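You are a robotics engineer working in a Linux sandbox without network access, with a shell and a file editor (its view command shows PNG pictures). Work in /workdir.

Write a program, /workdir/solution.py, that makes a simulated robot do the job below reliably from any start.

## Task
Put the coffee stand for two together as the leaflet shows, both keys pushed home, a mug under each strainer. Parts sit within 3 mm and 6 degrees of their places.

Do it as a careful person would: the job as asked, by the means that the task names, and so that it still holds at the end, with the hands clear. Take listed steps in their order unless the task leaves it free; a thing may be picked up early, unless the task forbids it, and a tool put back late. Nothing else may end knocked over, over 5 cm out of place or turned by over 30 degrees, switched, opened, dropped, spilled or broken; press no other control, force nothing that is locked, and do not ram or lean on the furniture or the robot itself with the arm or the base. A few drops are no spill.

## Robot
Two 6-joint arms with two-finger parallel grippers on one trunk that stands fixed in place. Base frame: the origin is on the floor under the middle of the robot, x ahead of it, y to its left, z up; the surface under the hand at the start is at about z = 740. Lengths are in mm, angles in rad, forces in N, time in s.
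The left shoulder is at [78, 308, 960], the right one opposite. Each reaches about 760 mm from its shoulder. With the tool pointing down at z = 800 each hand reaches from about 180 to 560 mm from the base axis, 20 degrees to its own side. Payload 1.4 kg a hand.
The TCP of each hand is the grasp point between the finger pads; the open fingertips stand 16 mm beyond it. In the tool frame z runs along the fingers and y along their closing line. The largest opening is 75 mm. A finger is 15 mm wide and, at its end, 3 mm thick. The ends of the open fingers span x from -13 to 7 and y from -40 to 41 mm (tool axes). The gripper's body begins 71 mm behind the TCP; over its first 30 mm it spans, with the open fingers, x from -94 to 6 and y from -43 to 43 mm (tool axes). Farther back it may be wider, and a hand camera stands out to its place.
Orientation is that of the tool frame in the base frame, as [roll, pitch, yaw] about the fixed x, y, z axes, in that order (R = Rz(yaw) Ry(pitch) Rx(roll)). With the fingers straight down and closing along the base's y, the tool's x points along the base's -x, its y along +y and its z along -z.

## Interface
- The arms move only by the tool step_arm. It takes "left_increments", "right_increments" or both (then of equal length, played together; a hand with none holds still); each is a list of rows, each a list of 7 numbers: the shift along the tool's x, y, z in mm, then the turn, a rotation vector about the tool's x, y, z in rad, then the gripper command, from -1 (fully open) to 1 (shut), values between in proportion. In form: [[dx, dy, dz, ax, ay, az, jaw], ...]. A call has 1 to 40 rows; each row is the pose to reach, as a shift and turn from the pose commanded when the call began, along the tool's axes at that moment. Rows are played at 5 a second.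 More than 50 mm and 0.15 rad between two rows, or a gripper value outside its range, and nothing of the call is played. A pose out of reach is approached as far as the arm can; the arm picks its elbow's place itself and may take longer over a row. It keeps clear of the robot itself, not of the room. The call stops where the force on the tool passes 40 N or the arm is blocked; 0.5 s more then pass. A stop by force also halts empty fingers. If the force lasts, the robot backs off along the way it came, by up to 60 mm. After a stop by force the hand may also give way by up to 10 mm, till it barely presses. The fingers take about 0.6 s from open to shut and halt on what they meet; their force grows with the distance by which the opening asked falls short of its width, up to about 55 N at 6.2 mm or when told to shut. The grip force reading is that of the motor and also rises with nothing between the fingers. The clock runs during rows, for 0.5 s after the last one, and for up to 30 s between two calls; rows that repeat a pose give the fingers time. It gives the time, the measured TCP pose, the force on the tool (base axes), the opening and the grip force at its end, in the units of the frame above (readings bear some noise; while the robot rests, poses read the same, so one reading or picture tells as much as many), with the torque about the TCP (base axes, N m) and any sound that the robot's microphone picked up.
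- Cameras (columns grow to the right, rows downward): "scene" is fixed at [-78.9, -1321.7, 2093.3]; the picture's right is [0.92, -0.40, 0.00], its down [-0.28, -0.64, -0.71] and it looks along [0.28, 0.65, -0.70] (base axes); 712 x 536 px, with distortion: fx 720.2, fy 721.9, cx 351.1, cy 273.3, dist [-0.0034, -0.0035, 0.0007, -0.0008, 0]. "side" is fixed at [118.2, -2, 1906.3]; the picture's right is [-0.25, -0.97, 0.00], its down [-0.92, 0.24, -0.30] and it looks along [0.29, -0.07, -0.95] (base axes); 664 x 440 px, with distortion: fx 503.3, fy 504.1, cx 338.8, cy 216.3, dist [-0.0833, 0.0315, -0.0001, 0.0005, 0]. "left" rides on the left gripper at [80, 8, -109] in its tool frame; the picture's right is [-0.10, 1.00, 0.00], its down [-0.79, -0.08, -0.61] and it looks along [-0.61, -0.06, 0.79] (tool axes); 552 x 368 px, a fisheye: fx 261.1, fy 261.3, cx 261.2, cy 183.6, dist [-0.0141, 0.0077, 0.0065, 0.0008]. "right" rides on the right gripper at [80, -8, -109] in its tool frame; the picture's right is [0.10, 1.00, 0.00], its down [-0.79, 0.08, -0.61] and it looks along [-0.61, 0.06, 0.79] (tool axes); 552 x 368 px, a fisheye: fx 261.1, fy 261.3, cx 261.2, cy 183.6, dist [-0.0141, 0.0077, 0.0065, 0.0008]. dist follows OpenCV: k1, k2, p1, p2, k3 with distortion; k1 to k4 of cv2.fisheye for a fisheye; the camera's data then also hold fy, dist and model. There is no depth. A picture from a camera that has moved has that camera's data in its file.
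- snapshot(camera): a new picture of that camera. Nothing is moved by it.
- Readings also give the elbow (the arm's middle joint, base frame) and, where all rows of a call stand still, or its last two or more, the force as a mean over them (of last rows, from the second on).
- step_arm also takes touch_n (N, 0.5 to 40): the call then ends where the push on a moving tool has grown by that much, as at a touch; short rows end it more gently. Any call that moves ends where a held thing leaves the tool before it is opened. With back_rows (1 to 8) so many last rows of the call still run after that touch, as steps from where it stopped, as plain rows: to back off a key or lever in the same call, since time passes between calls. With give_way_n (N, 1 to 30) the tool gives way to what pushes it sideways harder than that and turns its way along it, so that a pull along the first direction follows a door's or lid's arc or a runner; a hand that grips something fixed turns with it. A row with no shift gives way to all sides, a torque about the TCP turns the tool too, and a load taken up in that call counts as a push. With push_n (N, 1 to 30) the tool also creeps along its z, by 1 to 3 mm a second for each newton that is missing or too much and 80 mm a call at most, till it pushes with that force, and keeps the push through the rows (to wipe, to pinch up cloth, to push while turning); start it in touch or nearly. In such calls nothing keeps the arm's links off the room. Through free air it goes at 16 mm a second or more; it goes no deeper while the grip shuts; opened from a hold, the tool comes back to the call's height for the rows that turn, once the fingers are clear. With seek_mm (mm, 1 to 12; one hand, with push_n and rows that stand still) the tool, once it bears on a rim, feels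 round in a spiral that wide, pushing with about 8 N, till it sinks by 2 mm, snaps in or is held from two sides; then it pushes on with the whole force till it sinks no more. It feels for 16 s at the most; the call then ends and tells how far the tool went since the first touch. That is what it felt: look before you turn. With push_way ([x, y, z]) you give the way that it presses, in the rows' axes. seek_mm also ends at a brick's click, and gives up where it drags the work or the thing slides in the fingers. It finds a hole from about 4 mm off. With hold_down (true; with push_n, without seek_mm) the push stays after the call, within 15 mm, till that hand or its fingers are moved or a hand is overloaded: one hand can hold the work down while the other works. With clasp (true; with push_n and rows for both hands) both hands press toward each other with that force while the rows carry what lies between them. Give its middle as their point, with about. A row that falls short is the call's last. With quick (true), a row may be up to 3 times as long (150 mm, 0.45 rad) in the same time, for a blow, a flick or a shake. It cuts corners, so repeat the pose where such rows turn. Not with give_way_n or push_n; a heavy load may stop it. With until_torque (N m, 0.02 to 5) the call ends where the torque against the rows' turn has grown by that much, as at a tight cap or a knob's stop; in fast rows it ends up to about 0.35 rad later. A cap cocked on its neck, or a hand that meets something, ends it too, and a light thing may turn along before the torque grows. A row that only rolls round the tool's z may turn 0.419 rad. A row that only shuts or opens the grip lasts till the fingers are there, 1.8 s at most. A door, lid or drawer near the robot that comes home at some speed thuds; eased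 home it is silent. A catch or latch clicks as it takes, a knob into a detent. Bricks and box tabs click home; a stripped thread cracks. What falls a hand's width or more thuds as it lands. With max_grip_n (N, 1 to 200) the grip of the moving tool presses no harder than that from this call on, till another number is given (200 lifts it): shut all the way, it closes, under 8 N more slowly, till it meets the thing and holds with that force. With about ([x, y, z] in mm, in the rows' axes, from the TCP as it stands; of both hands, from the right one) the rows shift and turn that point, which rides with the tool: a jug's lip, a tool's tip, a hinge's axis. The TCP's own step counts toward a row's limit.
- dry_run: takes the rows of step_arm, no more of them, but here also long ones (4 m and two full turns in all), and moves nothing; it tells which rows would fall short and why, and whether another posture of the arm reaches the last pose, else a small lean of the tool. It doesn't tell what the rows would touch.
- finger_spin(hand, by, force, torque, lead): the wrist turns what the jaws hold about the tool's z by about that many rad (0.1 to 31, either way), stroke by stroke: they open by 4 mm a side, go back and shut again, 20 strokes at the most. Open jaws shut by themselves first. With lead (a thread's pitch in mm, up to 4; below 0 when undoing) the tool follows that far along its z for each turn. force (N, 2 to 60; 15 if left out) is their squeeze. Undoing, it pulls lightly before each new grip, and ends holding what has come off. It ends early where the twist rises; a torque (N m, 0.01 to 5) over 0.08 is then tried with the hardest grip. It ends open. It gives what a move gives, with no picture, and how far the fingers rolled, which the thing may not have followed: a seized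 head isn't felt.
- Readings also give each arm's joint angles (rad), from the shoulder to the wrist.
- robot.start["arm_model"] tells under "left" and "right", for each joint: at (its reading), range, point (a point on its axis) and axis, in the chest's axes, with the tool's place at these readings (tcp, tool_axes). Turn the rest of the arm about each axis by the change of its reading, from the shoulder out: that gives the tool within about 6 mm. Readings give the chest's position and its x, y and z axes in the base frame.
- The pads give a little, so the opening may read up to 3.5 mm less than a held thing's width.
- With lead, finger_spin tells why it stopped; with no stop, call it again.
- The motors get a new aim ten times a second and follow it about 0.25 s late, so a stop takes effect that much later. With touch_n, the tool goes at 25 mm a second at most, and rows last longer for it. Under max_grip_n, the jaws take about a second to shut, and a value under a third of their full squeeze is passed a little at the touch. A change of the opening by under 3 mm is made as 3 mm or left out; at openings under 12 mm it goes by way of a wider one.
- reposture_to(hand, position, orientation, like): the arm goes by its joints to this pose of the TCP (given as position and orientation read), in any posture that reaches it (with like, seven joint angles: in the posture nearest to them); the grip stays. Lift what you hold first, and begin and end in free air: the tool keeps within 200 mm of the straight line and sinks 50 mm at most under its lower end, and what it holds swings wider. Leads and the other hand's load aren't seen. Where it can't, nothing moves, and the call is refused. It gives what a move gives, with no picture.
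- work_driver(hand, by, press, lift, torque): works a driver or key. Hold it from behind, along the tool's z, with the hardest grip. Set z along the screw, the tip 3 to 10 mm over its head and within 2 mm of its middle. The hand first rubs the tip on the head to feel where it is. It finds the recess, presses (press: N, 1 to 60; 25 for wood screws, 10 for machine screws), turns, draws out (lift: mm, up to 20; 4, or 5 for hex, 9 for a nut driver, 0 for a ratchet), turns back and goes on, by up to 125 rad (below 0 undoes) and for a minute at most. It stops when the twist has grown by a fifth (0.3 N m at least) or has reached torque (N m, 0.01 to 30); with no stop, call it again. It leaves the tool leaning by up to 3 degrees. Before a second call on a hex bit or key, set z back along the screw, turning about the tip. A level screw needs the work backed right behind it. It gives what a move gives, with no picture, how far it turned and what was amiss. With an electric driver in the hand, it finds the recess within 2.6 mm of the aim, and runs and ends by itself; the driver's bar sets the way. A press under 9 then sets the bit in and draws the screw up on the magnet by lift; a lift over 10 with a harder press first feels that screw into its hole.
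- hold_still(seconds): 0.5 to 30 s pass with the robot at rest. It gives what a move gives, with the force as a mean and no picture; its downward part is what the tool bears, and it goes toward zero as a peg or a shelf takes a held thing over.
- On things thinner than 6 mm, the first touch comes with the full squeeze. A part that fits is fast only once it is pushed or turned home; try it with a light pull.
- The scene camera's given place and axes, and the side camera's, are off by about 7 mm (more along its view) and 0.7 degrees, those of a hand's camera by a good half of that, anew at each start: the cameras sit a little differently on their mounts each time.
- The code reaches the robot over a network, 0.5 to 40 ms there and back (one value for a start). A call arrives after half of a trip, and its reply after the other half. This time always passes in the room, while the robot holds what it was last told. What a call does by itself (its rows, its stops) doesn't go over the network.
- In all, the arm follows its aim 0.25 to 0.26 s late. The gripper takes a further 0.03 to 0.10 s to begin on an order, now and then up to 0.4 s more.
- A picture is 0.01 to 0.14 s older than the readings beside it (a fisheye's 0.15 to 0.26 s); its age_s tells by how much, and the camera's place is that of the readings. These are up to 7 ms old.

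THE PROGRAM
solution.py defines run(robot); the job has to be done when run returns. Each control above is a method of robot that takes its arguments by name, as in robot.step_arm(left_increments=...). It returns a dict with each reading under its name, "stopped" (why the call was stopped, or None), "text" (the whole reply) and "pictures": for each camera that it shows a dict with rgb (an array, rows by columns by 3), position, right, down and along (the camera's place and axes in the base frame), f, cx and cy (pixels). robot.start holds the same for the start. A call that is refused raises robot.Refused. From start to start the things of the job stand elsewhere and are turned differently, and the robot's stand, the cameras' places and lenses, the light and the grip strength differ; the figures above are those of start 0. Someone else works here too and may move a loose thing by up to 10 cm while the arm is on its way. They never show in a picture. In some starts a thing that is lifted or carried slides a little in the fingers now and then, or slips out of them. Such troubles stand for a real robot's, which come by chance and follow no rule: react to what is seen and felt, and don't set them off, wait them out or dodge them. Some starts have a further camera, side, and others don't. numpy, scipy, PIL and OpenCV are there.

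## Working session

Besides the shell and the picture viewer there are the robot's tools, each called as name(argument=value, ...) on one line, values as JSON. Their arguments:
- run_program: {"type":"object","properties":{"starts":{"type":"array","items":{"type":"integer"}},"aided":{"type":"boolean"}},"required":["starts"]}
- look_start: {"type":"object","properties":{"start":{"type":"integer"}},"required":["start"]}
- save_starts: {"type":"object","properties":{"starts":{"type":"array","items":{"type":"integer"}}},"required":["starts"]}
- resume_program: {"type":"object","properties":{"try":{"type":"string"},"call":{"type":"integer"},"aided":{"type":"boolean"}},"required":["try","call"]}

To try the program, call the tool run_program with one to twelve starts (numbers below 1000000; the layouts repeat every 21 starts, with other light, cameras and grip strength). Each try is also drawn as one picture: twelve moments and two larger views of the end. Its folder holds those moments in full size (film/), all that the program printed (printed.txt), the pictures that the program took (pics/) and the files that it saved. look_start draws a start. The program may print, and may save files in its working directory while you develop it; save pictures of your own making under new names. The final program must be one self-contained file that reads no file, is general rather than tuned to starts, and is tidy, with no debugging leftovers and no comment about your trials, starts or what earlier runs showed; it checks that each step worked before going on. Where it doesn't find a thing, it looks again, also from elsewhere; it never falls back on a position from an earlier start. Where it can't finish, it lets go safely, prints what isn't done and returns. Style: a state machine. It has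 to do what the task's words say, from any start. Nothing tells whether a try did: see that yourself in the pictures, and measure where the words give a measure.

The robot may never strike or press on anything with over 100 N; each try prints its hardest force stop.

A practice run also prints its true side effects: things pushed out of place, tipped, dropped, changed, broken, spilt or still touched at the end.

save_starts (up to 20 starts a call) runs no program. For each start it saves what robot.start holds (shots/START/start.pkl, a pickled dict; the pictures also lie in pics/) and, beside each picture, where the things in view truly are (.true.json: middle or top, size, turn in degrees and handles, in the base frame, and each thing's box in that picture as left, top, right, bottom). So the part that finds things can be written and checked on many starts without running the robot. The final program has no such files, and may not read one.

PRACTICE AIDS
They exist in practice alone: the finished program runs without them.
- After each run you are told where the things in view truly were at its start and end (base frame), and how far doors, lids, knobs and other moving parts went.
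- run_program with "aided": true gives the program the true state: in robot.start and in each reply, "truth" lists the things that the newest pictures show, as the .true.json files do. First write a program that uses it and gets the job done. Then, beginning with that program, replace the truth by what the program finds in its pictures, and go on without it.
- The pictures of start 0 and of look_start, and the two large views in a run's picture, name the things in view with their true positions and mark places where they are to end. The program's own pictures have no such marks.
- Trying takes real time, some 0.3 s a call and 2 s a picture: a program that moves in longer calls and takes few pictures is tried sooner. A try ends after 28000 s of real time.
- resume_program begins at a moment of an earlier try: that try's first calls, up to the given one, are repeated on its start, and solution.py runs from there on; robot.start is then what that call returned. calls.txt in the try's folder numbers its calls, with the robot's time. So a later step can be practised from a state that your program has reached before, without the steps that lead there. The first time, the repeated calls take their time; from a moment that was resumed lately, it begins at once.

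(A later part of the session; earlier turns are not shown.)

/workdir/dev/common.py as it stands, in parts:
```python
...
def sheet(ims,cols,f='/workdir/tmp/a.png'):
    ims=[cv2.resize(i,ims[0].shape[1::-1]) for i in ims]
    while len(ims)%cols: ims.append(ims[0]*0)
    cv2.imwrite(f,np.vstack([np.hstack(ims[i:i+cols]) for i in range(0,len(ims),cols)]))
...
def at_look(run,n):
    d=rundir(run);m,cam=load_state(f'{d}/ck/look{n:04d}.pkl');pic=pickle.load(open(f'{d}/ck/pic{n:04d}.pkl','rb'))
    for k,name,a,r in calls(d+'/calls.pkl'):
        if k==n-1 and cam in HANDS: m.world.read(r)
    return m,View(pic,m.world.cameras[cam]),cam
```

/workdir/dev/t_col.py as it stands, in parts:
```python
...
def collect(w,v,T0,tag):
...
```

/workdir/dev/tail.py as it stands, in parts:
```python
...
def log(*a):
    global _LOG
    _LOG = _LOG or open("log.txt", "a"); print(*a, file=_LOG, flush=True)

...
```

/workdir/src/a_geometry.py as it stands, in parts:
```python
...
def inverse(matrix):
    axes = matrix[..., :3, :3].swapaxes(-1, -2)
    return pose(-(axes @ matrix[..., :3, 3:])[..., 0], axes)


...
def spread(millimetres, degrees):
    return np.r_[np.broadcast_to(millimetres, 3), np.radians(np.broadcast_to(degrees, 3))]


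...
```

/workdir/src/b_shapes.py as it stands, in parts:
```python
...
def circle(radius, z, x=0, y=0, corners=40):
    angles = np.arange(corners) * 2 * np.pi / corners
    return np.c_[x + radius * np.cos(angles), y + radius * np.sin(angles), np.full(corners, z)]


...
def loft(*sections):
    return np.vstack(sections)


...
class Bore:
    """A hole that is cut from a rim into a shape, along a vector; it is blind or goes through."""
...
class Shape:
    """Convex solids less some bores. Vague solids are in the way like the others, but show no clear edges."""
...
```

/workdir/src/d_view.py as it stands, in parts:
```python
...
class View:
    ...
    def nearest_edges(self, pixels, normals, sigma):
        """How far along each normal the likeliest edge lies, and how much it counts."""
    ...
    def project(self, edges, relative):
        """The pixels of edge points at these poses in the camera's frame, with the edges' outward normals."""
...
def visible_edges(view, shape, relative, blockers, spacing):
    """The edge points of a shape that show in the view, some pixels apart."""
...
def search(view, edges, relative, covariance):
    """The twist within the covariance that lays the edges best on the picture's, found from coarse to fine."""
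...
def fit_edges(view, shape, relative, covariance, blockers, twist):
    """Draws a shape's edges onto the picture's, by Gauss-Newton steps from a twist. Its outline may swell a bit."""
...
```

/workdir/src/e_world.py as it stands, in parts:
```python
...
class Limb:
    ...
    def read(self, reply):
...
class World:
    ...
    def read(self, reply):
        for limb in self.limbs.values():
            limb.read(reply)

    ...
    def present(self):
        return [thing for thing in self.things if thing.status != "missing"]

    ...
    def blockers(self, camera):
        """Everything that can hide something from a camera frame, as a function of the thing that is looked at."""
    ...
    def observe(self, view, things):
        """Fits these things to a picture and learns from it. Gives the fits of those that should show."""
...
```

```bash
cd /workdir; cat src/g_plan.py dev/tail.py dev/lib.py dev/common.py dev/lg.sh dev/sh.py dev/t_ins.py
```

```text
# ------------------------------------------------------------------------------------------------- planning

FAR = 30.0


class Scene:
    """What an arm has to keep clear of: the table, shapes at their poses, and balls."""

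    def __init__(self, things, balls=()):
        self.shapes = [(thing.shape, thing.pose) for thing in things] + [(TRUNK, pose())]
        self.balls, self.floor, self.leeway = balls, TABLE, 0.0

    def clearance(self, balls):
        """The free room round each ball, as far as FAR."""
        centres, radii = balls[..., :3].reshape(-1, 3), balls[..., 3].ravel()
        room = np.minimum(centres[:, Z] - self.floor, FAR + radii)
        for shape, placed in self.shapes:
            corners, near = carry(placed, shape.corners), np.arange(len(centres))
            middle, half = (corners.max(0) + corners.min(0)) / 2, np.ptp(corners, axis=0) / 2
            for axis in (Y, X, Z):
                near = near[np.abs(centres[near, axis] - middle[axis]) < half[axis] + room[near]]
            room[near] = np.minimum(room[near], shape.distance(carry(inverse(placed), centres[near])))
        if len(self.balls):
            room = np.minimum(room, (cdist(centres, self.balls[:, :3]) - self.balls[:, 3]).min(1))
        return (room - radii).reshape(balls.shape[:-1])


def posture_costs(linkage, scene, tools, in_hand):
    """How awkward poses of the tool are, by the room left to joints, fingers and arm; infinite where there is none."""
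    angles, room = linkage.reach(tools)
    costs = np.full(len(tools), np.inf)
    good = np.flatnonzero(room > 0.05 - 0.035 * scene.leeway)
    for some in np.array_split(good, len(good) // 1000 + 1) if len(good) else ():
        balls = arm_balls(linkage.hand, angles[some], in_hand[some] if in_hand.ndim == 3 else in_hand)
        clearance = scene.clearance(place_balls(linkage.stance, balls))
        fingers, rest = clearance[:, :len(FINGER_BALLS)].min(1), clearance[:, len(FINGER_BALLS):].min(1)
        cost = 0.1 / room[some].clip(0.03) + 2 / fingers.clip(1, 7) + 10 / rest.clip(1, 25)
        costs[some] = np.where((fingers > 1.5 - scene.leeway) & (rest > 6 - 4 * scene.leeway), cost, np.inf)
    return costs


def route(limb, scene, goal, margin=22):
    """True joint angles, close together, from where the arm is to the goal, with the clearance at each; or None."""
    linkage, in_hand = limb.linkage, limb.hand_and_load()

    def measure(angles):
        return scene.clearance(place_balls(linkage.stance, arm_balls(limb.hand, angles, in_hand))).min(-1)

    ends = np.array([linkage.true_angles, goal])
    tools, spare = forward(limb.hand, ends)[0], measure(ends)

    def wanted(angles):
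        away = length(forward(limb.hand, angles)[0][:, None, :3, 3] - tools[:, :3, 3])
        return np.minimum((spare - 2 + 0.15 * away).min(1), margin)

    raised = flat(shift(*grid((0, -50, -110), (-50, 0, 50), (30, 70, 130, 200)))[:, None] @ tools)
    raised, room = backward(limb.hand, raised)
    nodes = loft(ends, raised[room > 0.1])
    pairs = nodes[RANDOM.integers(len(nodes), size=(2, 150))]
    mixed = pairs[0] + RANDOM.random((150, 6)) * (pairs[1] - pairs[0]) + RANDOM.normal(size=(150, 6)) * 0.25
    nodes = loft(nodes, mixed.clip(LOWEST + [0, 0.2, 0.5, 0.2, 0.3, 0.1], HIGHEST - [0, 0.2, 0.3, 0.2, 0.3, 0.1]))
    nodes = nodes[measure(nodes) > wanted(nodes)]
    travel = cdist(*[nodes * [450, 450, 350, 260, 220, 130]] * 2)
    weights, checked = travel + 30, {}
    while len(checked) < 400:
        _, parents = dijkstra(weights, indices=1, return_predecessors=True)
        if parents[0] < 0:
            break
        legs, at = [], 0
        while at != 1:
            leg = at, parents[at]
            if leg not in checked:
                angles = np.linspace(*nodes[list(leg)], int(travel[leg] / 14) + 2)[1:]
                checked[leg] = angles, measure(angles)
                if (checked[leg][1] < wanted(angles)).any():
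                    weights[leg] = weights[leg[::-1]] = np.inf
                    break
            legs.append(checked[leg])
            at = parents[at]
        else:
            return tuple(map(np.concatenate, zip(*legs)))
    return route(limb, scene, goal, 10) if margin > 10 else None


@dataclass
class Move:
    """A hand takes a part by a grasp to a goal: its seat, a stop on the way, or the other hand's grasp."""
    cost: float
    hand: str
    grasp: Grasps
    ending: str
    goal: np.ndarray
    taker: Grasps = None


def exit_costs(linkage, scene, tools, grasps):
    """For grasps at these poses: the cost of the first of the EXITS that is free, and which one that is."""
    costs, chosen = np.full(len(tools), np.inf), np.zeros(len(tools), int)
    for index, way in enumerate(EXITS):
        left = np.flatnonzero((costs > 2 + 0.1 * index) & grasps.exits[:, index])
        worst = np.zeros(len(left))
        for share in (1, 0.6, 0.25):
            balls = hand_balls(linkage.hand, grasps.openings[left])
            worst = np.maximum(worst, posture_costs(linkage, scene, tools[left] @ pose(share * way), balls))
            better = worst + 0.1 * index < costs[left]
            left, worst = left[better], worst[better]
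        costs[left], chosen[left] = worst + 0.1 * index, index
    return costs, chosen


def shortlist(costs, count):
    """Marks a varied choice of the cheaper ones among finite costs."""
    chosen = np.argsort(costs + RANDOM.exponential(2, costs.shape), None)[:count]
    return np.isin(np.arange(costs.size), chosen).reshape(costs.shape) & np.isfinite(costs)


class Planner:
    """Finds the first move of the cheapest chain that takes a part from where it is to one of some seats."""
    STOP, HAND_OVER = 2.5, 3.0

    def __init__(self, world, part, scene, avoided=()):
        self.world, self.part, self.kind, self.scene = world, part, part.kind, scene
        self.grasps = self.kind.grasps
        holder = world.holder(part)
        if holder:
            self.grasps += replace(holder.grasp, tools=inverse(part.frame.local))[None]
            self.taking = np.full((2, len(self.grasps)), np.inf)
            self.taking[HANDS.index(holder.hand), -1] = 0
        else:
            self.taking = self.costs(part.pose[None], (0, 0, world.lift(part)))[0]
        for hand, tool in avoided:
            distance, angle = apart(self.grasps.tools, tool)
            self.taking[HANDS.index(hand), (distance < 15) & (angle < 20)] += 2

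    def costs(self, placements, way, wanted=True):
        """For each placement, hand and grasp: the cost of coming in open and of leaving along a way, or back."""
        result = np.full((len(placements), 2, len(self.grasps)), np.inf, np.float32)
        for side, hand in enumerate(HANDS):
            linkage = self.world.limbs[hand].linkage
            place, index = np.nonzero(np.broadcast_to(wanted, result.shape)[:, side])
            tools = placements[place] @ self.grasps.tools[index]
            ways, worst = np.broadcast_to(way, (len(placements), 3))[place], np.zeros(len(place))
            left = np.flatnonzero(linkage.reach(tools)[1] > 0)
            for share in (0, 1, 0.4) if np.any(way) else (0,):
                balls = hand_balls(hand, (self.grasps.widths if share else self.grasps.openings)[index[left]])
                cost = posture_costs(linkage, self.scene, pose(share * ways[left]) @ tools[left], balls)
                worst[left] = np.maximum(worst[left], cost)
                left = left[np.isfinite(cost)]
            leaving = exit_costs(linkage, self.scene, tools[left], self.grasps[index[left]])[0]
            result[place[left], side, index[left]] = np.maximum(worst[left], leaving)
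        return result + np.float32(self.grasps.costs)

    def cheapest(self, costs, goals, ending):
        total = costs + self.taking
        goal, side, grasp = np.unravel_index(total.argmin(), total.shape)
        return Move(total.min(), HANDS[side], self.grasps[grasp], ending, goals[goal])

    def plan(self, seats, stops, stop_first=False):
        """The first move, or None. Stops are places where the part can be put down and taken anew."""
        twins = self.kind.twins[:1] if len(self.kind.twins) > 2 else self.kind.twins
        seats = flat(seats[:, None] @ self.kind.twins)
        ways = seats[:, :3, :3] @ self.kind.entry
        direct = self.costs(seats, ways, shortlist(self.taking, 300 if len(twins) < len(self.kind.twins) else 9999))
        best = self.cheapest(direct + (np.inf if stop_first else 0), seats, "seat")
        if best.cost > self.taking.min() + self.STOP + 3.5:
            some = slice(None, None, len(self.kind.twins) // len(twins))
            to_go = self.costs(seats[some], ways[some]).min(0)
            if not stop_first:
                best = min(best, self.hand_over(to_go), key=lambda move: move.cost)
            for extra in (0, 250) if len(stops) and np.isfinite(to_go).any() else ():
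                wanted = shortlist(self.taking, 70) | shortlist(to_go, 70) | shortlist(np.zeros(to_go.shape), extra)
                stopping, onward = self.costs(stops, (0, 0, self.world.lift(self.part)), wanted), to_go
                for _ in range(3):
                    via = stopping + (stopping + onward).min((1, 2))[:, None, None] + self.STOP
                    onward = np.minimum(onward, via.min(0))
                best = min(best, self.cheapest(via, stops, "stop"), key=lambda move: move.cost)
                if np.isfinite(best.cost):
                    break
        return best if np.isfinite(best.cost) else None

    def hand_over(self, to_go):
        """The cheapest move that passes the part, in the air, to a hand that has this cost still to go."""
        best, grasps = Move(np.inf, "", None, "hand", None), self.grasps
        spots = shift(*grid((300, 380), (-110, 0, 110), (1000, 1080)))
        goals = spots[RANDOM.integers(len(spots), size=300)] @ pose(axes=Rotation.random(300, RANDOM).as_matrix())
        goals = goals @ pose(-self.kind.shape.middle)
        goals = goals[self.scene.clearance(place_balls(goals, self.kind.shape.skin)).min(1) > 25]
        for side, hand in enumerate(HANDS):
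            givers, takers = (np.flatnonzero(shortlist(costs, 40)) for costs in (self.taking[side], to_go[1 - side]))
            if not len(givers) or not len(takers):
                continue
            giving = place_balls(grasps.tools[givers], hand_balls(hand, grasps.openings[givers]))
            taking = place_balls(grasps.tools[takers], hand_balls(OTHER[hand], grasps.openings[takers]))
            gaps = np.array([gap_between(balls, taking) for balls in giving])
            wanted = np.zeros(to_go.shape, bool)
            wanted[side, givers], wanted[1 - side, takers] = gaps.max(1) > 10, gaps.max(0) > 10
            costs = self.costs(goals, (0, 0, 0), wanted)
            total = ((costs[:, side] + self.taking[side])[:, givers, None] + self.HAND_OVER
                     + (costs[:, 1 - side] + to_go[1 - side])[:, None, takers]
                     + np.where(gaps > 10, 20 / gaps.clip(1, 40), np.inf))
            for index in np.argsort(total, None)[:200]:
                goal, giver, taker = np.unravel_index(index, total.shape)
                move = Move(total.flat[index], hand, grasps[givers[giver]], "hand", goals[goal], grasps[takers[taker]])
                if move.cost < best.cost and self.arms_apart(move):
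                    best = move
        return best

    def arms_apart(self, move):
        """Whether the arms keep clear of each other while the one comes in for a part and the other leaves it."""
        def balls(hand, grasp, share):
            linkage = self.world.limbs[hand].linkage
            angles = linkage.reach(move.goal @ grasp.tools @ pose(share * EXITS[grasp.exits.argmax()]))[0]
            return place_balls(linkage.stance, arm_balls(hand, angles, hand_balls(hand, grasp.openings)))

        for first, second in ((0, 0), (0, 0.5), (0, 1), (0.5, 0), (1, 0)):
            giving, taking = balls(move.hand, move.grasp, first), balls(OTHER[move.hand], move.taker, second)
            rest = len(FINGER_BALLS)
            if gap_between(giving, taking) < 10 or gap_between(giving[rest:], taking[rest:]) < 30:
                return False
        return True


def gap_between(balls, others):
    """The least gap between some balls and each stack of others."""
    gaps = cdist(others[..., :3].reshape(-1, 3), balls[:, :3]) - balls[:, 3]
    return (gaps.min(1).reshape(others.shape[:-1]) - others[..., 3]).min(-1)


def vantages(world, hand, scene, points, beside=None):
    """Poses of the tool, best first, from which its camera shows some points; if asked, across another's view."""
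    limb, middle, size = world.limbs[hand], points.mean(0), length(np.ptp(points, axis=0))
    yaw, pitch, roll, way = grid(np.arange(0, 360, 20), (0, 20, 40, 60, 80), (-90, -45, 0, 45, 90), (50, 100, 160, 230))
    tools = pointing(middle, yaw, pitch, roll) @ shift(-35, 0, -way)
    in_hand = hand_balls(hand, 75.0) + [0, 0, 0, 12]
    costs = posture_costs(limb.linkage, scene, tools, in_hand) + np.abs(way - 50 - size / 4) / 60
    eyes = (tools @ limb.camera.local)[:, :3, 3]
    sights = unit(eyes - middle)
    costs += 2 * np.abs(sights[:, Z] - (0.8 if beside is None else 0.5)) + RANDOM.random(len(costs)) * 0.7
    if beside is not None:
        costs += 4 * np.abs(sights @ unit(beside - middle)) ** 2
    best = np.argsort(costs)[:min(60, np.isfinite(costs).sum())]
    shapes = [(thing.shape, thing.pose) for thing in world.present()]
    blockers, points = Blockers(shapes, world.limbs[OTHER[hand]].balls()), RANDOM.permutation(points)[:60]
    hidden = np.array([blockers.hide(eyes[index], points + 25 * sights[index]).mean() for index in best])
    return tools[best[np.argsort(costs[best] + 5 * hidden)]]


# ===== development tail (not part of the final program) =====
import os, pickle, sys, time, traceback
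os.environ.setdefault("OMP_NUM_THREADS", "1")
np.set_printoptions(precision=1, suppress=True, linewidth=170)
_G = globals()
_SH = {id(v): k for k, v in _G.items() if isinstance(v, Shape)}
_SH.update({id(f): ("F", i) for i, f in enumerate(FINGERS)})

class _P(pickle.Pickler):
    def persistent_id(self, o):
        if isinstance(o, type) and _G.get(o.__name__) is o and o.__module__ == Shape.__module__: return ("cls", o.__name__)
        if isinstance(o, Shape): return ("shape", _SH[id(o)])
        if isinstance(o, Kind): return ("kind", o.name)
        if isinstance(o, Spy): return ("robot",)
class _U(pickle.Unpickler):
    robot = None
    def persistent_load(self, p):
        if p[0] == "cls": return _G[p[1]]
        if p[0] == "shape": return _G[p[1]] if isinstance(p[1], str) else FINGERS[p[1][1]]
        if p[0] == "kind": return KINDS[p[1]]
        return self.robot
def load_state(f, robot=None):
    u = _U(open(f, "rb")); u.robot = robot; return u.load()

_LOG = None
def log(*a):
    global _LOG
    _LOG = _LOG or open("log.txt", "a"); print(*a, file=_LOG, flush=True)

class Spy:
    def __init__(s, robot, n=0):
        s.r, s.n, s.start, s.Refused, s.clock, s.truth, s.calls = robot, n, robot.start, robot.Refused, 0, {}, open("calls.pkl", "ab")
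    def __getattr__(s, name):
        def f(**k):
            r = getattr(s.r, name)(**k); s.n += 1; s.last = r; s.clock = r.get("clock", s.clock)
            if name == "step_arm":
                h = "left" if "left_increments" in k else "right"; rows = np.array(k[h + "_increments"])
                odd = r["stopped"] or "as far as" in r["text"] or "sound" in r["text"] or "hear" in r["text"] or len(k) > 1
                log(f"  #{s.n} {s.clock:.1f} {h[0]} n{len(rows)} d{rows[-1,:3]} p{np.array(r[h+'_position'])} F{np.array(r[h+'_contact_force'])} g{r[h+'_finger_gap']} {r[h+'_gripper_force']}", {a: b for a, b in k.items() if "incr" not in a} or "", ("\n!! " + str(r["stopped"]) + " | " + " ".join(l for l in r["text"].splitlines() if not l.startswith(("left_", "right_", "chest", "clock")))) if odd else "")
            pickle.dump((s.n, name, k, {a: b for a, b in r.items() if a != "pictures"}), s.calls); s.calls.flush()
            return r
        return f

_NAMES = {'stand base': 'base', 'top board': 'board', 'wooden key': 'key', 'painted crest': 'crest', 'drip dish': 'dish', 'blue enamel mug': 'mug', 'strainer cone': 'strainer', 'stand post': 'post'}
def draw(world, view, sc=2):
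    im = cv2.resize(np.ascontiguousarray((255 * (view.rgb / 230).clip(0, 1) ** .7).astype('uint8')[..., ::-1]), None, fx=sc, fy=sc, interpolation=cv2.INTER_CUBIC)
    bl = world.blockers(view.frame); C = inverse(view.frame.pose)
    for t in [t for t in world.present() if t.shape.clear] + [t for t in view.fits if t.name == "finger"]:
        e = visible_edges(view, t.shape, C @ t.pose, bl(t), 3); u = view.pixels(carry(C @ t.pose, e.points)); f = view.fits.get(t)
        col = (255, 255, 0) if f is None else (0, 255, 0) if f.quality > GOOD_FIT else (255, 0, 255)
        for a in u: cv2.circle(im, tuple(np.round(((a + .5) * sc - .5) * 16).astype(int)), 7, col, -1, cv2.LINE_AA, 4)
        if f and len(u): cv2.putText(im, f'{f.quality:.2f}', tuple((u.mean(0) * sc).astype(int)), 0, .45, (0, 255, 255), 1)
    return im
def degs(t): return np.r_[t[:3], np.degrees(t[3:])]

_look, _enter, _plan = Assembly.look, Assembly.enter, Assembly.plan
def _dlook(self, camera, *a, **k):
    w = self.world; before = {t: (t.status, t.pose) for t in w.things}; b0 = self.base.pose; t0 = time.time()
    os.makedirs("ck", exist_ok=True); os.makedirs("ov", exist_ok=True)
    if DUMP: _P(open(f"ck/look{self.robot.n + 1 + (camera in HANDS):04d}.pkl", "wb")).dump((self, camera))
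    view = _look(self, camera, *a, **k)
    if DUMP: pickle.dump(self.robot.last["pictures"][camera], open(f"ck/pic{self.robot.n:04d}.pkl", "wb"))
    txt = " ".join(f"{t.name[:3]}:{f.quality:.2f}/{f.points}" for t, f in view.fits.items())
    chg = " ".join(f"{t.name}:{before[t][0]}>{t.status}" if before[t][0] != t.status else f"{t.name}~{apart(inverse(b0) @ before[t][1], inverse(self.base.pose) @ t.pose)[0]:.0f}" for t in w.things if before[t][0] != t.status or t.status != "missing" and apart(inverse(b0) @ before[t][1], inverse(self.base.pose) @ t.pose)[0] > 4)
    log(f"LOOK #{self.robot.n} {camera} {time.time() - t0:.1f}s", txt, "|", chg)
    p = self.part
    if p is not None and p.status != "missing":
        rel = inverse(self.base.pose) @ p.pose; rows = adjoint(inverse(p.pose)) @ (p.frame.jacobian() - self.base.frame.jacobian())
        line = f"     {p.name} {p.status} in base {degs(to_twist(rel))} sd {np.array2string(degs(np.sqrt(np.diag(w.belief.about(rows)))), precision=2)}"
        if p.status == "held": line += f" off grasp {degs(to_twist(inverse(w.holder(p).grasp.tools) @ inverse(p.frame.local)))}"
        log(line)
    tr = self.robot.last.get("truth"); tr = tr if isinstance(tr, list) else (tr or {}).get("things", [])
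    for t in tr:
        if _NAMES.get(t["name"]) == "base": self.robot.truth["base"] = t
    if p is not None and p.status != "missing" and "base" in self.robot.truth:
        b = self.robot.truth["base"]; B = pose([*b["centre"][:2], 740]) @ turn(Z, b["yaw"])
        if B[:3, 1] @ self.base.pose[:3, 1] < 0: B = B @ turn(Z, 180)
        mine = carry(inverse(self.base.pose) @ p.pose, [p.shape.middle])[0]
        c = [(carry(inverse(B), [t["centre"]])[0], t) for t in tr if _NAMES.get(t["name"]) == p.name]
        if c:
            at, t = min(c, key=lambda e: length(e[0] - mine))
            log(f"     TRUTH {at} yaw {(t['yaw'] - b['yaw'] + 180) % 360 - 180} tilt {t['tilt']} est-truth {mine - at} base {b['centre'][:2]} {b['yaw']}")
    cv2.imwrite(f"ov/{self.robot.n:04d}.jpg", draw(w, view), [1, 88])
    return view
def _denter(self, state):
    os.makedirs("ck", exist_ok=True)
    _P(open(f"ck/{self.robot.n:04d}_{state.__name__}.pkl", "wb")).dump((self, state.__name__))
    log(f"STATE #{self.robot.n} t={self.robot.clock:.0f} real={time.time() - _T0:.0f} {state.__name__} {self.part.name if self.part else ''}")
    if STOP_AT and STOP_AT(self, state.__name__): return None
    try: return _enter(self, state)
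    except Trouble as e: log("TROUBLE", e); raise
def _dplan(self, part, *a, **k):
    t0 = time.time(); m = _plan(self, part, *a, **k)
    log(f"PLAN {part.name} {time.time() - t0:.1f}s", m and f"{m.hand} w{m.grasp.widths:.0f} tcp{m.grasp.tools[:3, 3]} z{np.array2string(m.grasp.tools[:3, 2], precision=2)} > {m.ending} {m.goal[:3, 3]} cost {m.cost:.1f}")
    return m
Assembly.look, Assembly.enter, Assembly.plan = _dlook, _denter, _dplan
RESUME, STOP_AT, DUMP, EXPERIMENT, _T0 = None, None, True, None, time.time()

def run(robot):
    try:
        if RESUME:
            spy = Spy(robot, int(os.path.basename(RESUME)[:4])); machine, state = load_state(RESUME, spy)
            for a in machine.arms.values(): a.__dict__.setdefault("goal", None)
            if "left_position" in robot.start: machine.world.read(robot.start)
            if EXPERIMENT: return EXPERIMENT(machine)
            machine.run(getattr(machine, state))
        else: Assembly(Spy(robot)).run()
    except Exception:
        log(traceback.format_exc()); print(traceback.format_exc()[-900:])
    log(f"END real={time.time() - _T0:.0f}")
import glob,json,pickle,time,sys,os
for _f in sorted(glob.glob('/workdir/src/[a-y]_*.py'))+['/workdir/dev/tail.py','/workdir/dev/common.py']: exec(compile(open(_f).read(),_f,'exec'))
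import glob,json,pickle,time,sys,os
np.set_printoptions(precision=2, suppress=True, linewidth=170)
NAMES={'stand base':'base','top board':'board','wooden key':'key','painted crest':'crest','drip dish':'dish','blue enamel mug':'mug','strainer cone':'strainer','stand post':'post'}
SH=dict(base=BASE,board=BOARD,key=KEY,crest=CREST,dish=DISH,mug=MUG,strainer=STRAINER,post=POST)
def truthpose(t):
    k=NAMES[t['name']];c=np.array(t['centre'],float);R=turn(Z,t['yaw'])
    if k=='post' and t['tilt']>45: R=R@turn(Y,-90);return k,pose(c)@R@shift(z=-117)
    p=(pose(c)@R@pose(-np.array({'mug':[11,0,0],'strainer':[0,-22,0]}.get(k,[0,0,0]))));p[2,3]=t['foot_top_z'][0]
    return k,p
def truth(i):
    th={}
    for f in glob.glob(f'/workdir/shots/{i}/pics/*.true.json'):
        for t in json.load(open(f))['things']: th[(t['name'],tuple(t['centre']))]=t
    out=[truthpose(t) for k,t in sorted(th.items()) if k[0] in NAMES]
    if 'base' not in dict(out):
        c=dict(out)['crest'];out.append(('base',c@shift(-85,-380,-4)@turn(Z,-90)))
    return out
def bright(rgb,sc=2): return cv2.resize(np.ascontiguousarray((255*(rgb/230).clip(0,1)**.7).astype('uint8')[...,::-1]),None,fx=sc,fy=sc,interpolation=cv2.INTER_CUBIC)
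def overlay(world,view,fits,sc=2,things=None):
    im=bright(view.rgb,sc);bl=world.blockers(view.frame);C=inverse(view.frame.pose)
    for t in things or fits:
        e=visible_edges(view,t.shape,C@t.pose,bl(t),3);u=view.pixels(carry(C@t.pose,e.points));f=fits.get(t);col=(255,255,0) if f is None else (0,255,0) if f.quality>GOOD_FIT else (255,0,255)
        for a in u: cv2.circle(im,tuple(np.round(((a+.5)*sc-.5)*16).astype(int)),7,col,-1,cv2.LINE_AA,4)
        if f and len(u): cv2.putText(im,f'{f.quality:.2f}',tuple((u.mean(0)*sc).astype(int)),0,.45,(0,255,255),1)
    return im
def sheet(ims,cols,f='/workdir/tmp/a.png'):
    ims=[cv2.resize(i,ims[0].shape[1::-1]) for i in ims]
    while len(ims)%cols: ims.append(ims[0]*0)
    cv2.imwrite(f,np.vstack([np.hstack(ims[i:i+cols]) for i in range(0,len(ims),cols)]))
def deg(t): return np.r_[t[:3],np.degrees(t[3:])]
def true_world(i):
    s=pickle.load(open(f'/workdir/shots/{i}/start.pkl','rb'));w=World(s);tr=truth(i);B=dict(tr)['base']
    def add(k,sh,M,st='loose'): t=w.add(k,sh);t.put(st,M,spread(.3,.1));return t
    for k,M in tr: add(k,SH[k],M,'fixed' if k=='base' else 'loose')
    add('battens',BATTENS,B,'fixed');add('leaflet',LEAFLET,B@shift(0,250,5),'fixed')
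    a,b=[t.pose for t in w.named('strainer')];add('rack',RACK,pose((a[:3,3]+b[:3,3])/2-[0,0,27],a[:3,:3]),'fixed')
    add('holder',HOLDER,dict(tr)['crest']@shift(z=-4),'fixed')
    q=carry(inverse(B),np.c_[PLAN.reshape(-1,2),np.zeros(PLAN.size//2)]);w.table=((abs(q[:,0])<700)&(q[:,1]>-350)&(q[:,1]<500)).reshape(PLAN.shape[:2]).astype('uint8')
    return w,B
def tooltxt(w,hand,T):
    a,r=w.limbs[hand].linkage.reach(T);return f'p{np.degrees(np.arccos(-T[2,2])):.0f}r{r:.2f}'
def ballname(b,n):
    nf=len(FINGER_BALLS)
    return 'fing%.0f'%FINGER_BALLS[b,2] if b<nf else 'palm' if b<nf+12 else 'motor' if b<nf+15 else 'stalk' if b<nf+19 else 'cam' if b==nf+19 else 'upper' if b<n-10 else 'fore' if b<n-3 else 'wrist'
def why(w,p,placed,way,top=4,things=None,G=None):
    G=G or p.kind.grasps;things=things or [t for t in w.present() if t is not p];sc=Scene(things);out=[]
    for hand in HANDS:
        L=w.limbs[hand].linkage;st=[(0,0),(1,0),(.4,0)]
        T=np.array([pose(s*np.array(way,float))@placed@G.tools@shift(z=-b) for s,b in st]);A,R=L.reach(T)
        ok=np.flatnonzero(R.min(0)>0.05)
        if not len(ok): print('   ',hand,'no IK, best room %.2f'%R.min(0).max(),R[:,R.min(0).argmax()]);continue
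        Bs=np.array([place_balls(L.stance,arm_balls(hand,A[k,ok],hand_balls(hand,(G.widths if s else G.openings)[ok]))) for k,(s,b) in enumerate(st)])
        C=sc.clearance(Bs);C[...,:len(FINGER_BALLS)]-=1.5;C[...,len(FINGER_BALLS):]-=6
        for j in np.argsort(-C.min((0,2)))[:top]:
            k,b=np.unravel_index(C[:,j].argmin(),C[:,j].shape);ball=Bs[k,j,b]
            d={t.name:t.shape.distance(carry(inverse(t.pose),ball[None,:3]))[0] for t in things};d['table']=ball[2]-TABLE;d['trunk']=TRUNK.distance(ball[None,:3])[0]
            print('   ',hand,len(ok),'w%.0f'%G.widths[ok[j]],'tcp',G.tools[ok[j],:3,3].round(),'z',T[0,ok[j],:3,2].round(2),'J',np.degrees(A[0,ok[j]]).round(),'room %.2f'%R[:,ok[j]].min(),'clear %.1f'%C[k,j,b],st[k],ballname(b,C.shape[-1]),min(d,key=d.get))
def advance(w,B,upto):
    for name,seats in STEPS:
        if name==upto: return B@seats
        if name in os.environ.get('SKIP',''): continue
        for p,s in zip(w.named(name),B@seats): p.put('fitted',s,spread(.3,.1))
def calls(f):
    f=open(f,'rb')
    while True:
        try: yield pickle.load(f)
        except EOFError: return
def rundir(a):
    r=str(a).split('_');return glob.glob(f'/workdir/runs/{int(r[0]):03d}_start{r[1] if len(r)>1 else "*"}')[0]
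def at_look(run,n):
    d=rundir(run);m,cam=load_state(f'{d}/ck/look{n:04d}.pkl');pic=pickle.load(open(f'{d}/ck/pic{n:04d}.pkl','rb'))
    for k,name,a,r in calls(d+'/calls.pkl'):
        if k==n-1 and cam in HANDS: m.world.read(r)
    return m,View(pic,m.world.cameras[cam]),cam
#!/bin/bash
# lg.sh run_start from to [all]
d=$(ls -d /workdir/runs/$(printf %03d ${1%_*})_start${1#*_}); awk -v a=$2 -v b=$3 -v all=$4 '{ if (match($0,/#[0-9]+/)) n=substr($0,RSTART+1,RLENGTH-1)+0; if (n>=a && n<=b && (all || $0 !~ /^  #/)) print }' $d/log.txt | sed -E 's/ +/ /g; s/\[ /[/g; s/ \]/]/g' | cut -c1-${W:-200}
import cv2,numpy as np,sys
# sh.py cols scale run:n ...   -> tmp/a.png
cols,sc=int(sys.argv[1]),float(sys.argv[2]);ims=[]
import glob
for a in sys.argv[3:]:
    r,ns=a.split(':');r=r.split('_');d=glob.glob(f'/workdir/runs/{int(r[0]):03d}_start{r[1] if len(r)>1 else "*"}')[0]
    for n in ns.split(','):
        im=cv2.resize(cv2.imread(f'{d}/ov/{int(n):04d}.jpg'),(1104,736));cv2.putText(im,f'{"_".join(r)}:{n}',(8,26),0,.9,(255,255,255),2);ims.append(im)
while len(ims)%cols: ims.append(ims[0]*0)
cv2.imwrite('/workdir/tmp/a.png',cv2.resize(np.vstack([np.hstack(ims[i:i+cols]) for i in range(0,len(ims),cols)]),None,fx=sc,fy=sc,interpolation=cv2.INTER_AREA))
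# t_ins.py part [verbose run:n ...] : nose error relative to seat during inserts
exec(open('/workdir/dev/lib.py').read())
np.set_printoptions(precision=1,suppress=True,linewidth=200)
def trace(d,f):
    m,_=load_state(f);n=int(os.path.basename(f)[:4]);out=[];p=m.part
    for k,name,a,r in calls(d+'/calls.pkl'):
        if k<=n: continue
        if name=='snapshot' or k>n+45: break
        m.world.read(r);h=m.move.hand
        G=m.goal()@p.frame.local
        nose=pose((24,0,4)) if p.name=='key' else pose()
        out.append((k,deg(to_twist(inverse(G@nose)@p.pose@nose)),np.array(r[h+'_contact_force'])@G[:3,:3],len(a)>1,np.array(a.get(h+'_increments',[[0]*7]))[-1]))
    return m,out
if ':' in sys.argv[1]:
    for a in sys.argv[1:]:
        r,n=a.split(':');d=rundir(r);m,o=trace(d,f'{d}/ck/{int(n):04d}_insert.pkl');print(a,m.part.name,m.move.hand,'tool z',(m.goal()[:3,2]).round(2),'tcp',inverse(m.part.frame.local)[:3,3])
        for k,e,F,s,row in o: print(k,e,'F',F,'seek'*s)
else:
  for d in sorted(glob.glob(f'/workdir/runs/{int(sys.argv[2]):03d}_*')):
    for f in sorted(glob.glob(d+'/ck/*_insert.pkl')):
        m,_=load_state(f)
        if m.part.name!=sys.argv[1]: continue
        m,o=trace(d,f);ax=0 if m.part.name=='key' else 2;sg=-1 if ax==0 else 1;eng=m.part.kind.engagement
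        z=np.array([sg*e[1][ax] for e in o]);j=np.argmax(z<eng+1.2) if (z<eng+1.2).any() else len(z)-1
        print(d[-7:].strip('_start'),os.path.basename(f)[:4],m.move.hand[0],'h%.0f'%inverse(m.part.frame.local)[2,3],'p%.0f'%np.degrees(np.arccos(-m.goal()[2,2])),'before',o[max(j-1,0)][1][:3],'at',o[j][1],'least %.1f'%z.min(),'seek' if any(e[3] for e in o) else '')
```

```bash
cd /workdir; export OMP_NUM_THREADS=1; cp -r src src_bak2; ls runs | tail -20; du -sh runs; df -h /workdir | tail -1; for s in 7 14 1; do grep -h -A2 "^LOOK" runs/014_start$s/log.txt | grep -B1 -A1 "mug held" | sed -E 's/ +/ /g' | cut -c1-170 | head -16; done
```

```text
011_start12
012_start12
013_start0
013_start11
013_start3
013_start6
014_start1
014_start10
014_start12
014_start13
014_start14
014_start16
014_start19
014_start2
014_start4
014_start7
014_start8
014_start9
015_start12
015_start7
2.8G	runs
/dev/vda        252G  4.4G   77G   6% /
LOOK #197 right 3.3s mug:0.56/349 mug:0.75/284 bas:0.51/152 boa:0.76/139 lea:0.81/125 dis:0.74/31 | 
 mug held in base [257.6 128.2 25.4 0.4 2.1 2. ] sd [0.49 0.51 0.45 0.23 0.23 0.24] off grasp [-0.7 0.2 0.3 -0. 2.3 -0.3]
 TRUTH [270. 129. 57.] yaw 2.0 tilt 0 est-truth [-0.1 -0.6 -1. ] base [445.0, 100.0] -90.0
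--
LOOK #203 right 2.2s mug:0.59/347 bas:0.82/335 boa:0.75/254 dis:0.85/181 lea:0.67/122 dis:0.78/114 pos:0.72/98 str:0.80/41 mug:0.91/12 | 
 mug held in base [ 56.2 1.7 61.7 0.2 0.1 -89.6] sd [0.39 0.29 0.34 0.22 0.22 0.23] off grasp [-0.9 0.2 0.4 0.3 2.2 0.3]
 TRUTH [ 56. -10. 93.] yaw -90.0 tilt 2 est-truth [ 0.2 0.4 -0.3] base [445.0, 100.0] -90.0
--
LOOK #219 right 2.7s bas:0.73/397 mug:0.64/323 boa:0.74/272 dis:0.82/189 lea:0.71/147 dis:0.66/116 pos:0.74/89 str:0.82/34 | 
 mug held in base [ 55. -2.1 33.5 -0.8 -0.5 -89.4] sd [0.44 0.27 0.33 0.21 0.24 0.22] off grasp [-1.5 0.1 1.4 0.5 1.2 0.7]
 TRUTH [ 55. -12. 64.] yaw -90.0 tilt 2 est-truth [ 0.2 -0.8 0.6] base [445.0, 100.0] -90.0
--
LOOK #233 right 2.1s bas:0.77/373 mug:0.64/323 boa:0.73/263 dis:0.81/196 lea:0.73/152 dis:0.65/118 pos:0.76/85 str:0.84/31 | 
 mug held in base [ 54.5 0.6 33.1 0.3 0.4 -90. ] sd [0.45 0.26 0.33 0.21 0.25 0.22] off grasp [-1.7 0.2 1.5 0.4 1.2 0.4]
 TRUTH [55. -9. 63.] yaw -91.0 tilt 1 est-truth [-0.4 -1.9 1. ] base [445.0, 100.0] -90.0
--
LOOK #244 right 1.8s mug:0.55/344 mug:0.92/91 bas:0.59/24 | 
 mug held in base [296.3 -88.3 23.7 1.1 -0.9 176.1] sd [0.54 0.8 0.56 0.24 0.26 0.3 ] off grasp [ 1.7 0.2 -0.3 1.2 0.4 -0.7]
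 TRUTH [283. -88. 53.] yaw 176.0 tilt 1 est-truth [2.5 0.1 1.8] base [445.0, 0.0] -90.0
--
LOOK #249 right 3.0s bas:0.75/356 mug:0.56/345 boa:0.77/178 pos:0.81/124 dis:0.79/106 dis:0.82/116 lea:0.66/73 pos:0.81/49 cre:0.87/36 mug:0.88/11 | 
 mug held in base [ 55.2 1.1 62.1 0.4 -0.3 -90.6] sd [0.38 0.32 0.33 0.23 0.23 0.29] off grasp [ 1.9 0.4 -0.7 0.5 -0. -1. ]
 TRUTH [ 56. -12. 93.] yaw -90.0 tilt 2 est-truth [-1.2 1.9 0.1] base [445.0, 0.0] -90.0
--
LOOK #271 right 3.2s bas:0.68/380 mug:0.56/292 boa:0.82/145 pos:0.83/109 dis:0.82/101 dis:0.76/94 lea:0.66/92 pos:0.88/35 cre:0.89/36 | 
 mug held in base [ 53.2 4.3 32.4 0.1 0. -90.5] sd [0.41 0.33 0.31 0.23 0.24 0.29] off grasp [ 3.2 0.1 -0.9 -0. -1.2 -1.4]
 TRUTH [ 55. -10. 63.] yaw -89.0 tilt 1 est-truth [-1.9 3.1 0.4] base [445.0, 0.0] -90.0
--
LOOK #287 right 3.1s bas:0.69/367 mug:0.58/287 boa:0.81/138 pos:0.79/109 dis:0.83/98 dis:0.59/92 lea:0.63/83 cre:0.87/36 pos:0.92/33 | 
 mug held in base [ 55. 1.2 32.4 0.3 -0.1 -90.9] sd [0.41 0.33 0.31 0.23 0.24 0.29] off grasp [ 3.5 0.3 -1.3 -0.8 -1.5 -2.1]
 TRUTH [ 57. -13. 63.] yaw -89.0 tilt 0 est-truth [-2.3 3. 0.4] base [445.0, 0.0] -90.0
--
LOOK #267 right 1.8s mug:0.75/266 mug:0.68/242 boa:0.73/213 str:0.84/95 str:0.89/40 | 
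 mug held in base [309.4 60.6 22.5 0.6 0.8 91.4] sd [1.08 0.61 0.49 0.51 0.89 0.29] off grasp [-1.3 0. -0.5 1.6 1. -2.4]
 TRUTH [308. 71. 53.] yaw 91.0 tilt 0 est-truth [1.6 0.8 0.4] base [445.0, 50.0] -90.0
--
LOOK #272 right 1.8s boa:0.74/525 mug:0.69/282 bas:0.87/186 dis:0.77/150 lea:0.88/84 pos:0.73/75 | 
 mug held in base [ 56.8 1.3 61.9 0.2 1.4 -90.3] sd [0.76 0.62 0.45 0.58 0.76 0.32] off grasp [-1. -0.2 -0.5 2.8 0.3 -1.6]
 TRUTH [ 57. -11. 93.] yaw -91.0 tilt 1 est-truth [ 0.2 0.5 -0.4] base [445.0, 50.0] -90.0
--
LOOK #288 right 2.3s boa:0.74/569 mug:0.73/283 bas:0.85/187 dis:0.71/141 lea:0.91/74 pos:0.68/30 | 
 mug held in base [ 53.1 4.2 32.1 0.6 3. -89.5] sd [0.52 0.58 0.42 0.56 0.52 0.28] off grasp [-0.9 -0.7 -0.9 4.3 0.1 0. ]
 TRUTH [54. -9. 63.] yaw -90.0 tilt 1 est-truth [ 0. 0.7 -0.3] base [445.0, 50.0] -90.0
--
LOOK #304 right 2.6s boa:0.74/578 mug:0.70/280 bas:0.85/187 dis:0.74/143 lea:0.90/61 | 
 mug held in base [ 54.8 -0. 33.3 -0. 0.2 -90.6] sd [0.47 0.59 0.41 0.57 0.48 0.3 ] off grasp [-0.9 -0.9 -0.6 4.7 0.7 -0.4]
 TRUTH [ 55. -13. 65.] yaw -91.0 tilt 3 est-truth [-0.3 1.7 -0.7] base [445.0, 50.0] -90.0
--
```

```bash
cd /workdir; export OMP_NUM_THREADS=1; cat > dev/zoom.py <<'E'
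# zoom.py cols size run:n[,n][:part] ... -> tmp/a.png ; refits with the current code
exec(open('/workdir/dev/lib.py').read())
cols,S=int(sys.argv[1]),int(sys.argv[2]);ims=[]
for a in sys.argv[3:]:
    r,ns,*nm=a.split(':')
    for n in ns.split(','):
        m,v,cam=at_look(r,int(n));w=m.world
        fits=w.observe(v,[t for t in w.present() if t.shape.clear])
        p=max([t for t in fits if t.name==nm[0]],key=lambda t:fits[t].points) if nm else m.part
        C=inverse(v.frame.pose);e=visible_edges(v,p.shape,C@p.pose,w.blockers(v.frame)(p),3);u,nr,_=v.project(e,C@p.pose)
        off,fd=v.nearest_edges(u,nr,1.0)
        c=(u.max(0)+u.min(0))/2;h=np.ptp(u,axis=0).max()/2+12;k=S/(2*h)
        M=np.array([[k,0,S/2-k*c[0]],[0,k,S/2-k*c[1]]])
        im=cv2.warpAffine(np.ascontiguousarray((255*(v.rgb/np.percentile(v.rgb,98)).clip(0,1)**.6).astype('uint8')[...,::-1]),M,(S,S),flags=cv2.INTER_CUBIC)
        if not os.environ.get('RAW'):
          for x,f in zip(u,fd): cv2.circle(im,tuple(np.round((M@np.r_[x,1])*16).astype(int)),16,(0,255,0) if f>.45 else (255,0,255),-1,cv2.LINE_AA,4)
        cv2.putText(im,f'{r}:{n} q{fits[p].quality:.2f}' if p in fits else 'nofit',(4,16),0,.55,(0,255,255),1);ims.append(im)
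sheet(ims,cols)
E
python3 dev/zoom.py 2 760 14_7:203 14_14:249,271 14_1:272
```

```text
(no output)
```

View /workdir/tmp/a.png

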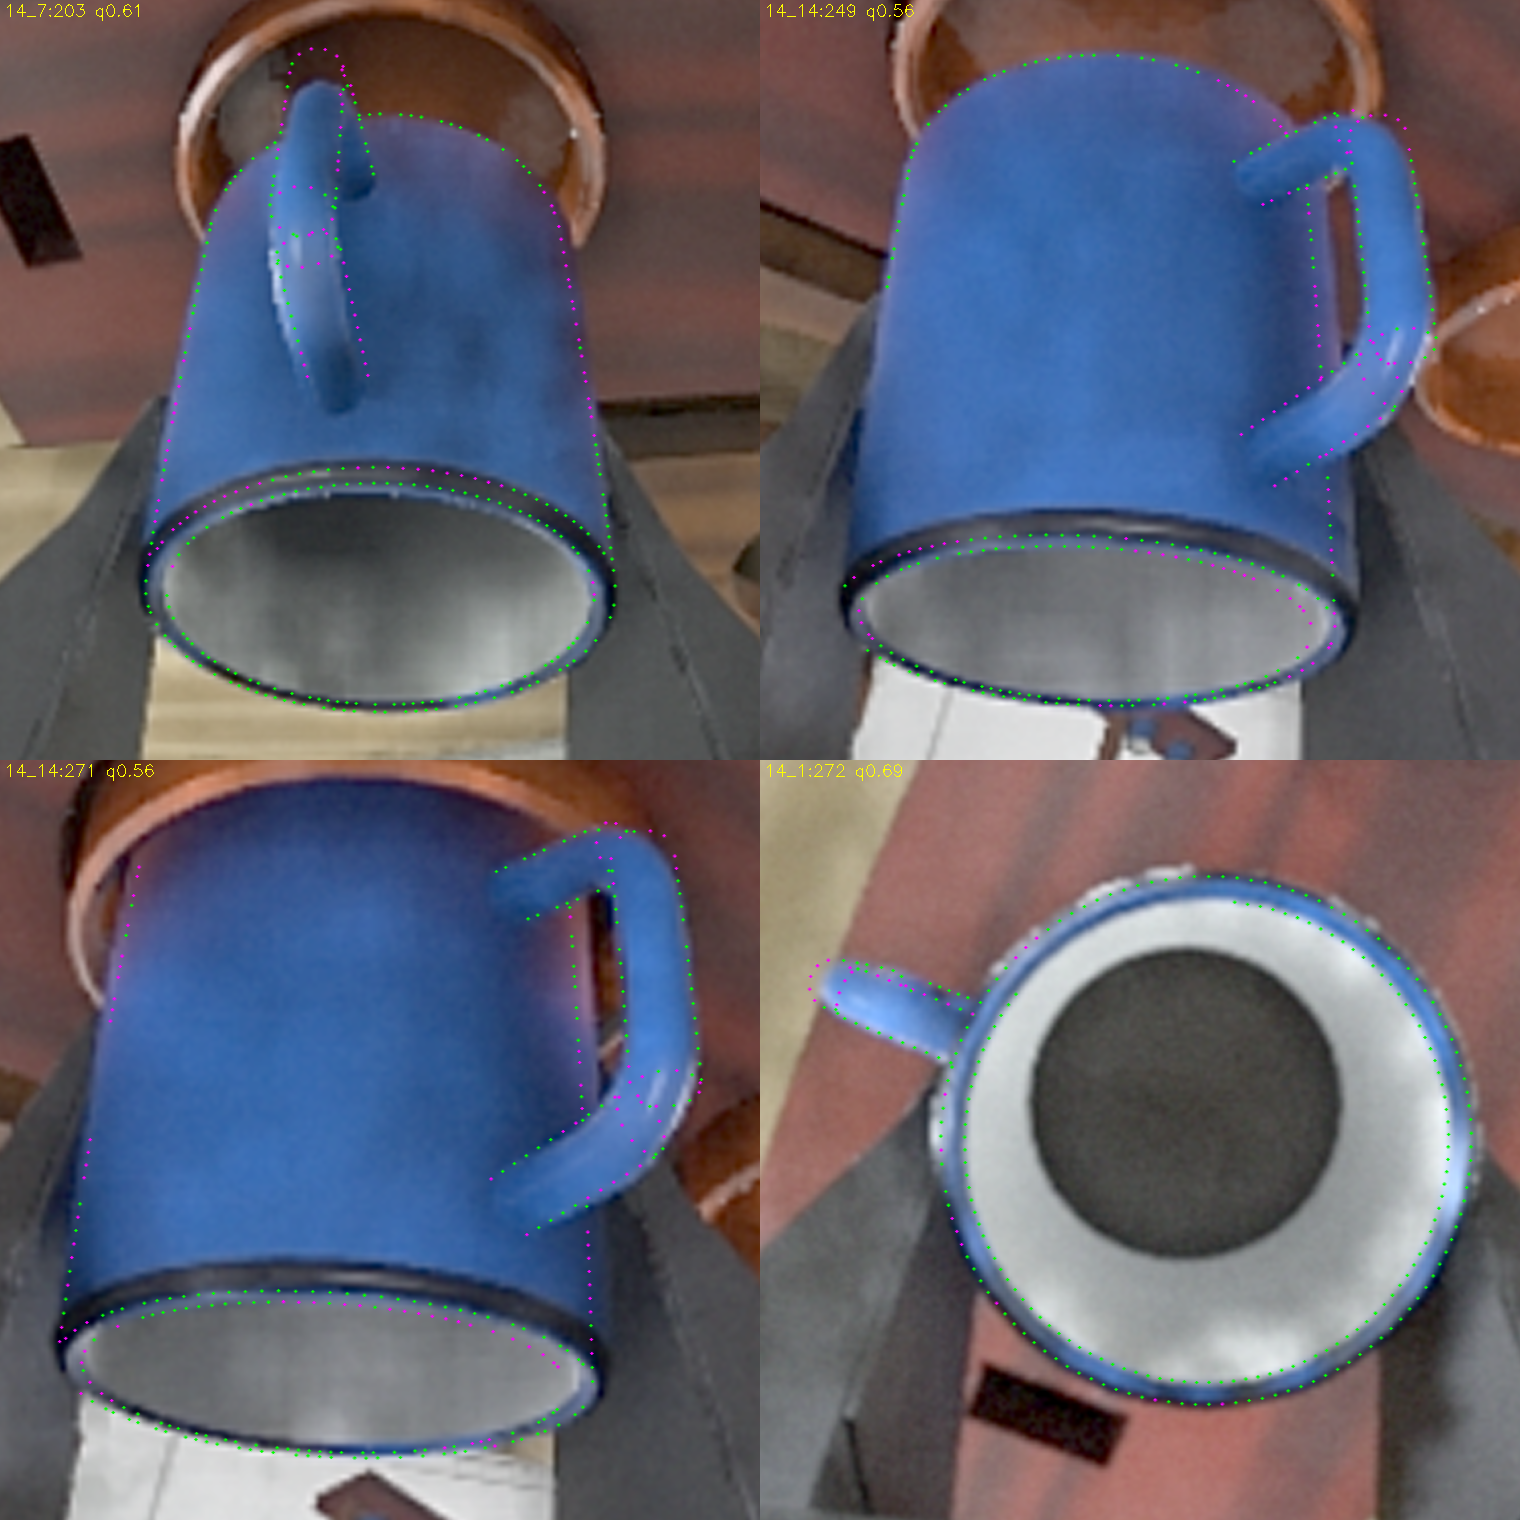

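```bash
cd /workdir; export OMP_NUM_THREADS=1; cat > dev/collect.py <<'E'
# collect.py run part -> tmp/col_part.pkl : (picture, camera pose, part pose, cov, blockers) of close looks
exec(open('/workdir/dev/lib.py').read())
import re
run,name=int(sys.argv[1]),sys.argv[2];out=[]
for d in sorted(glob.glob(f'/workdir/runs/{run:03d}_*')):
    c=0
    for l in open(d+'/log.txt'):
        m=re.match(r'LOOK #(\d+) (left|right)',l)
        if not m: continue
        pts=[int(x) for x in re.findall(name[:3]+r':[\d.]+/(\d+)',l)]
        if pts and max(pts)>int(sys.argv[3]): out.append((f"{run}_{d.split('start')[1]}",int(m[1]),max(pts)))
print(len(out));pickle.dump(out,open(f'/workdir/tmp/col_{name}.pkl','wb'))
E
python3 dev/collect.py 14 mug 150
cat > tmp/fitmug.py <<'E'
exec(open('/workdir/dev/lib.py').read())
L=pickle.load(open('/workdir/tmp/col_mug.pkl','rb'));rg=np.random.default_rng(1)
L=[L[i] for i in rg.permutation(len(L))[:26]]
D=[]
for r,n,_ in L:
    m,v,cam=at_look(r,n);w=m.world;fits=w.observe(v,[t for t in w.present() if t.shape.clear])
    c=[t for t in fits if t.name=='mug']
    if not c: continue
    p=max(c,key=lambda t:fits[t].points)
    if fits[p].quality<.45: continue
    rel=inverse(v.frame.pose)@p.pose
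    class F: pose=v.frame.pose
    v.frame=F;D.append((v,rel,w.blockers(w.cameras[cam])(p),f'{r}:{n}'))
print(len(D),flush=True)
def ball(c,r):
    return loft(*[circle(r*np.cos(a),0,corners=12)[:,[0,2,1]]+[0,r*np.sin(a),0] for a in np.radians([-75,-45,-15,15,45,75])])+[c[0],0,c[1]]
P=dict(rb=27.2,rt=27.4,bead=28.,bz=59.,bore=25.,floor=3.,hr=3.,z0=51.,x1=42.,z1=49.5,x2=47.,z2=44.,x3=46.,z3=23.,z4=15.)
def make(P):
    g=P.get;H=[(27,g('z0')),(g('x1'),g('z1')),(g('x2'),g('z2')),(g('x3'),g('z3')),(27,g('z4'))];b=g('bead')
    return Shape('blue',[loft(circle(g('rb'),0),circle(g('rt'),g('bz')+.2)),loft(circle(b-.4,g('bz')),circle(b,(g('bz')+62)/2-.3),circle(b-.4,61.4),circle(b-1.3,62))]+[loft(ball(a,g('hr')),ball(c,g('hr'))) for a,c in zip(H,H[1:])],[Bore(circle(g('bore'),62),(0,0,g('floor')-62),through=False)])
cov=np.diag(spread(1.2,1.5)**2);tw=[np.zeros(6) for _ in D]
def ev(P,keep=False):
    s=make(P);q=[]
    for i,(v,rel,bl,_) in enumerate(D):
        f=fit_edges(v,s,rel,cov,bl,search(v,visible_edges(v,s,rel,bl,3),rel,cov) if keep else tw[i]);q.append(f.quality)
        if keep: tw[i]=f.twist
    return np.mean(q)
t0=time.time();best=ev(P,True);print(best,time.time()-t0,flush=True)
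for it,k in enumerate((1.5,1,.5)):
    for n in P:
        st=k*(.2 if n in('rb','rt','bead','bore','hr') else .35 if n=='bz' else .8)
        for sg in (1,-1):
            ok=False
            for _ in range(4):
                Q={**P,n:P[n]+sg*st};e=ev(Q)
                if e>best+1e-4: P,best,ok=Q,e,True
                else: break
            if ok: break
    best=ev(P,True);print(round(best,4),{a:round(b,2) for a,b in P.items()},flush=True)
E
timeout 560 python3 tmp/fitmug.py
```

```text
453
25
0.6798323159227568 1.2513668537139893
0.7089 {'rb': 28.1, 'rt': 28.0, 'bead': 28.3, 'bz': 59.52, 'bore': 25.0, 'floor': 3.0, 'hr': 2.7, 'z0': 51.0, 'x1': 43.2, 'z1': 49.5, 'x2': 47.0, 'z2': 42.8, 'x3': 46.0, 'z3': 23.0, 'z4': 13.8}
0.7186 {'rb': 28.3, 'rt': 28.2, 'bead': 28.5, 'bz': 59.88, 'bore': 25.0, 'floor': 3.0, 'hr': 2.7, 'z0': 51.0, 'x1': 43.2, 'z1': 49.5, 'x2': 47.0, 'z2': 42.8, 'x3': 46.0, 'z3': 22.2, 'z4': 13.8}
0.7172 {'rb': 28.4, 'rt': 28.3, 'bead': 28.5, 'bz': 59.88, 'bore': 25.0, 'floor': 3.0, 'hr': 2.7, 'z0': 51.0, 'x1': 43.2, 'z1': 49.5, 'x2': 47.0, 'z2': 42.8, 'x3': 46.0, 'z3': 22.2, 'z4': 13.8}
```

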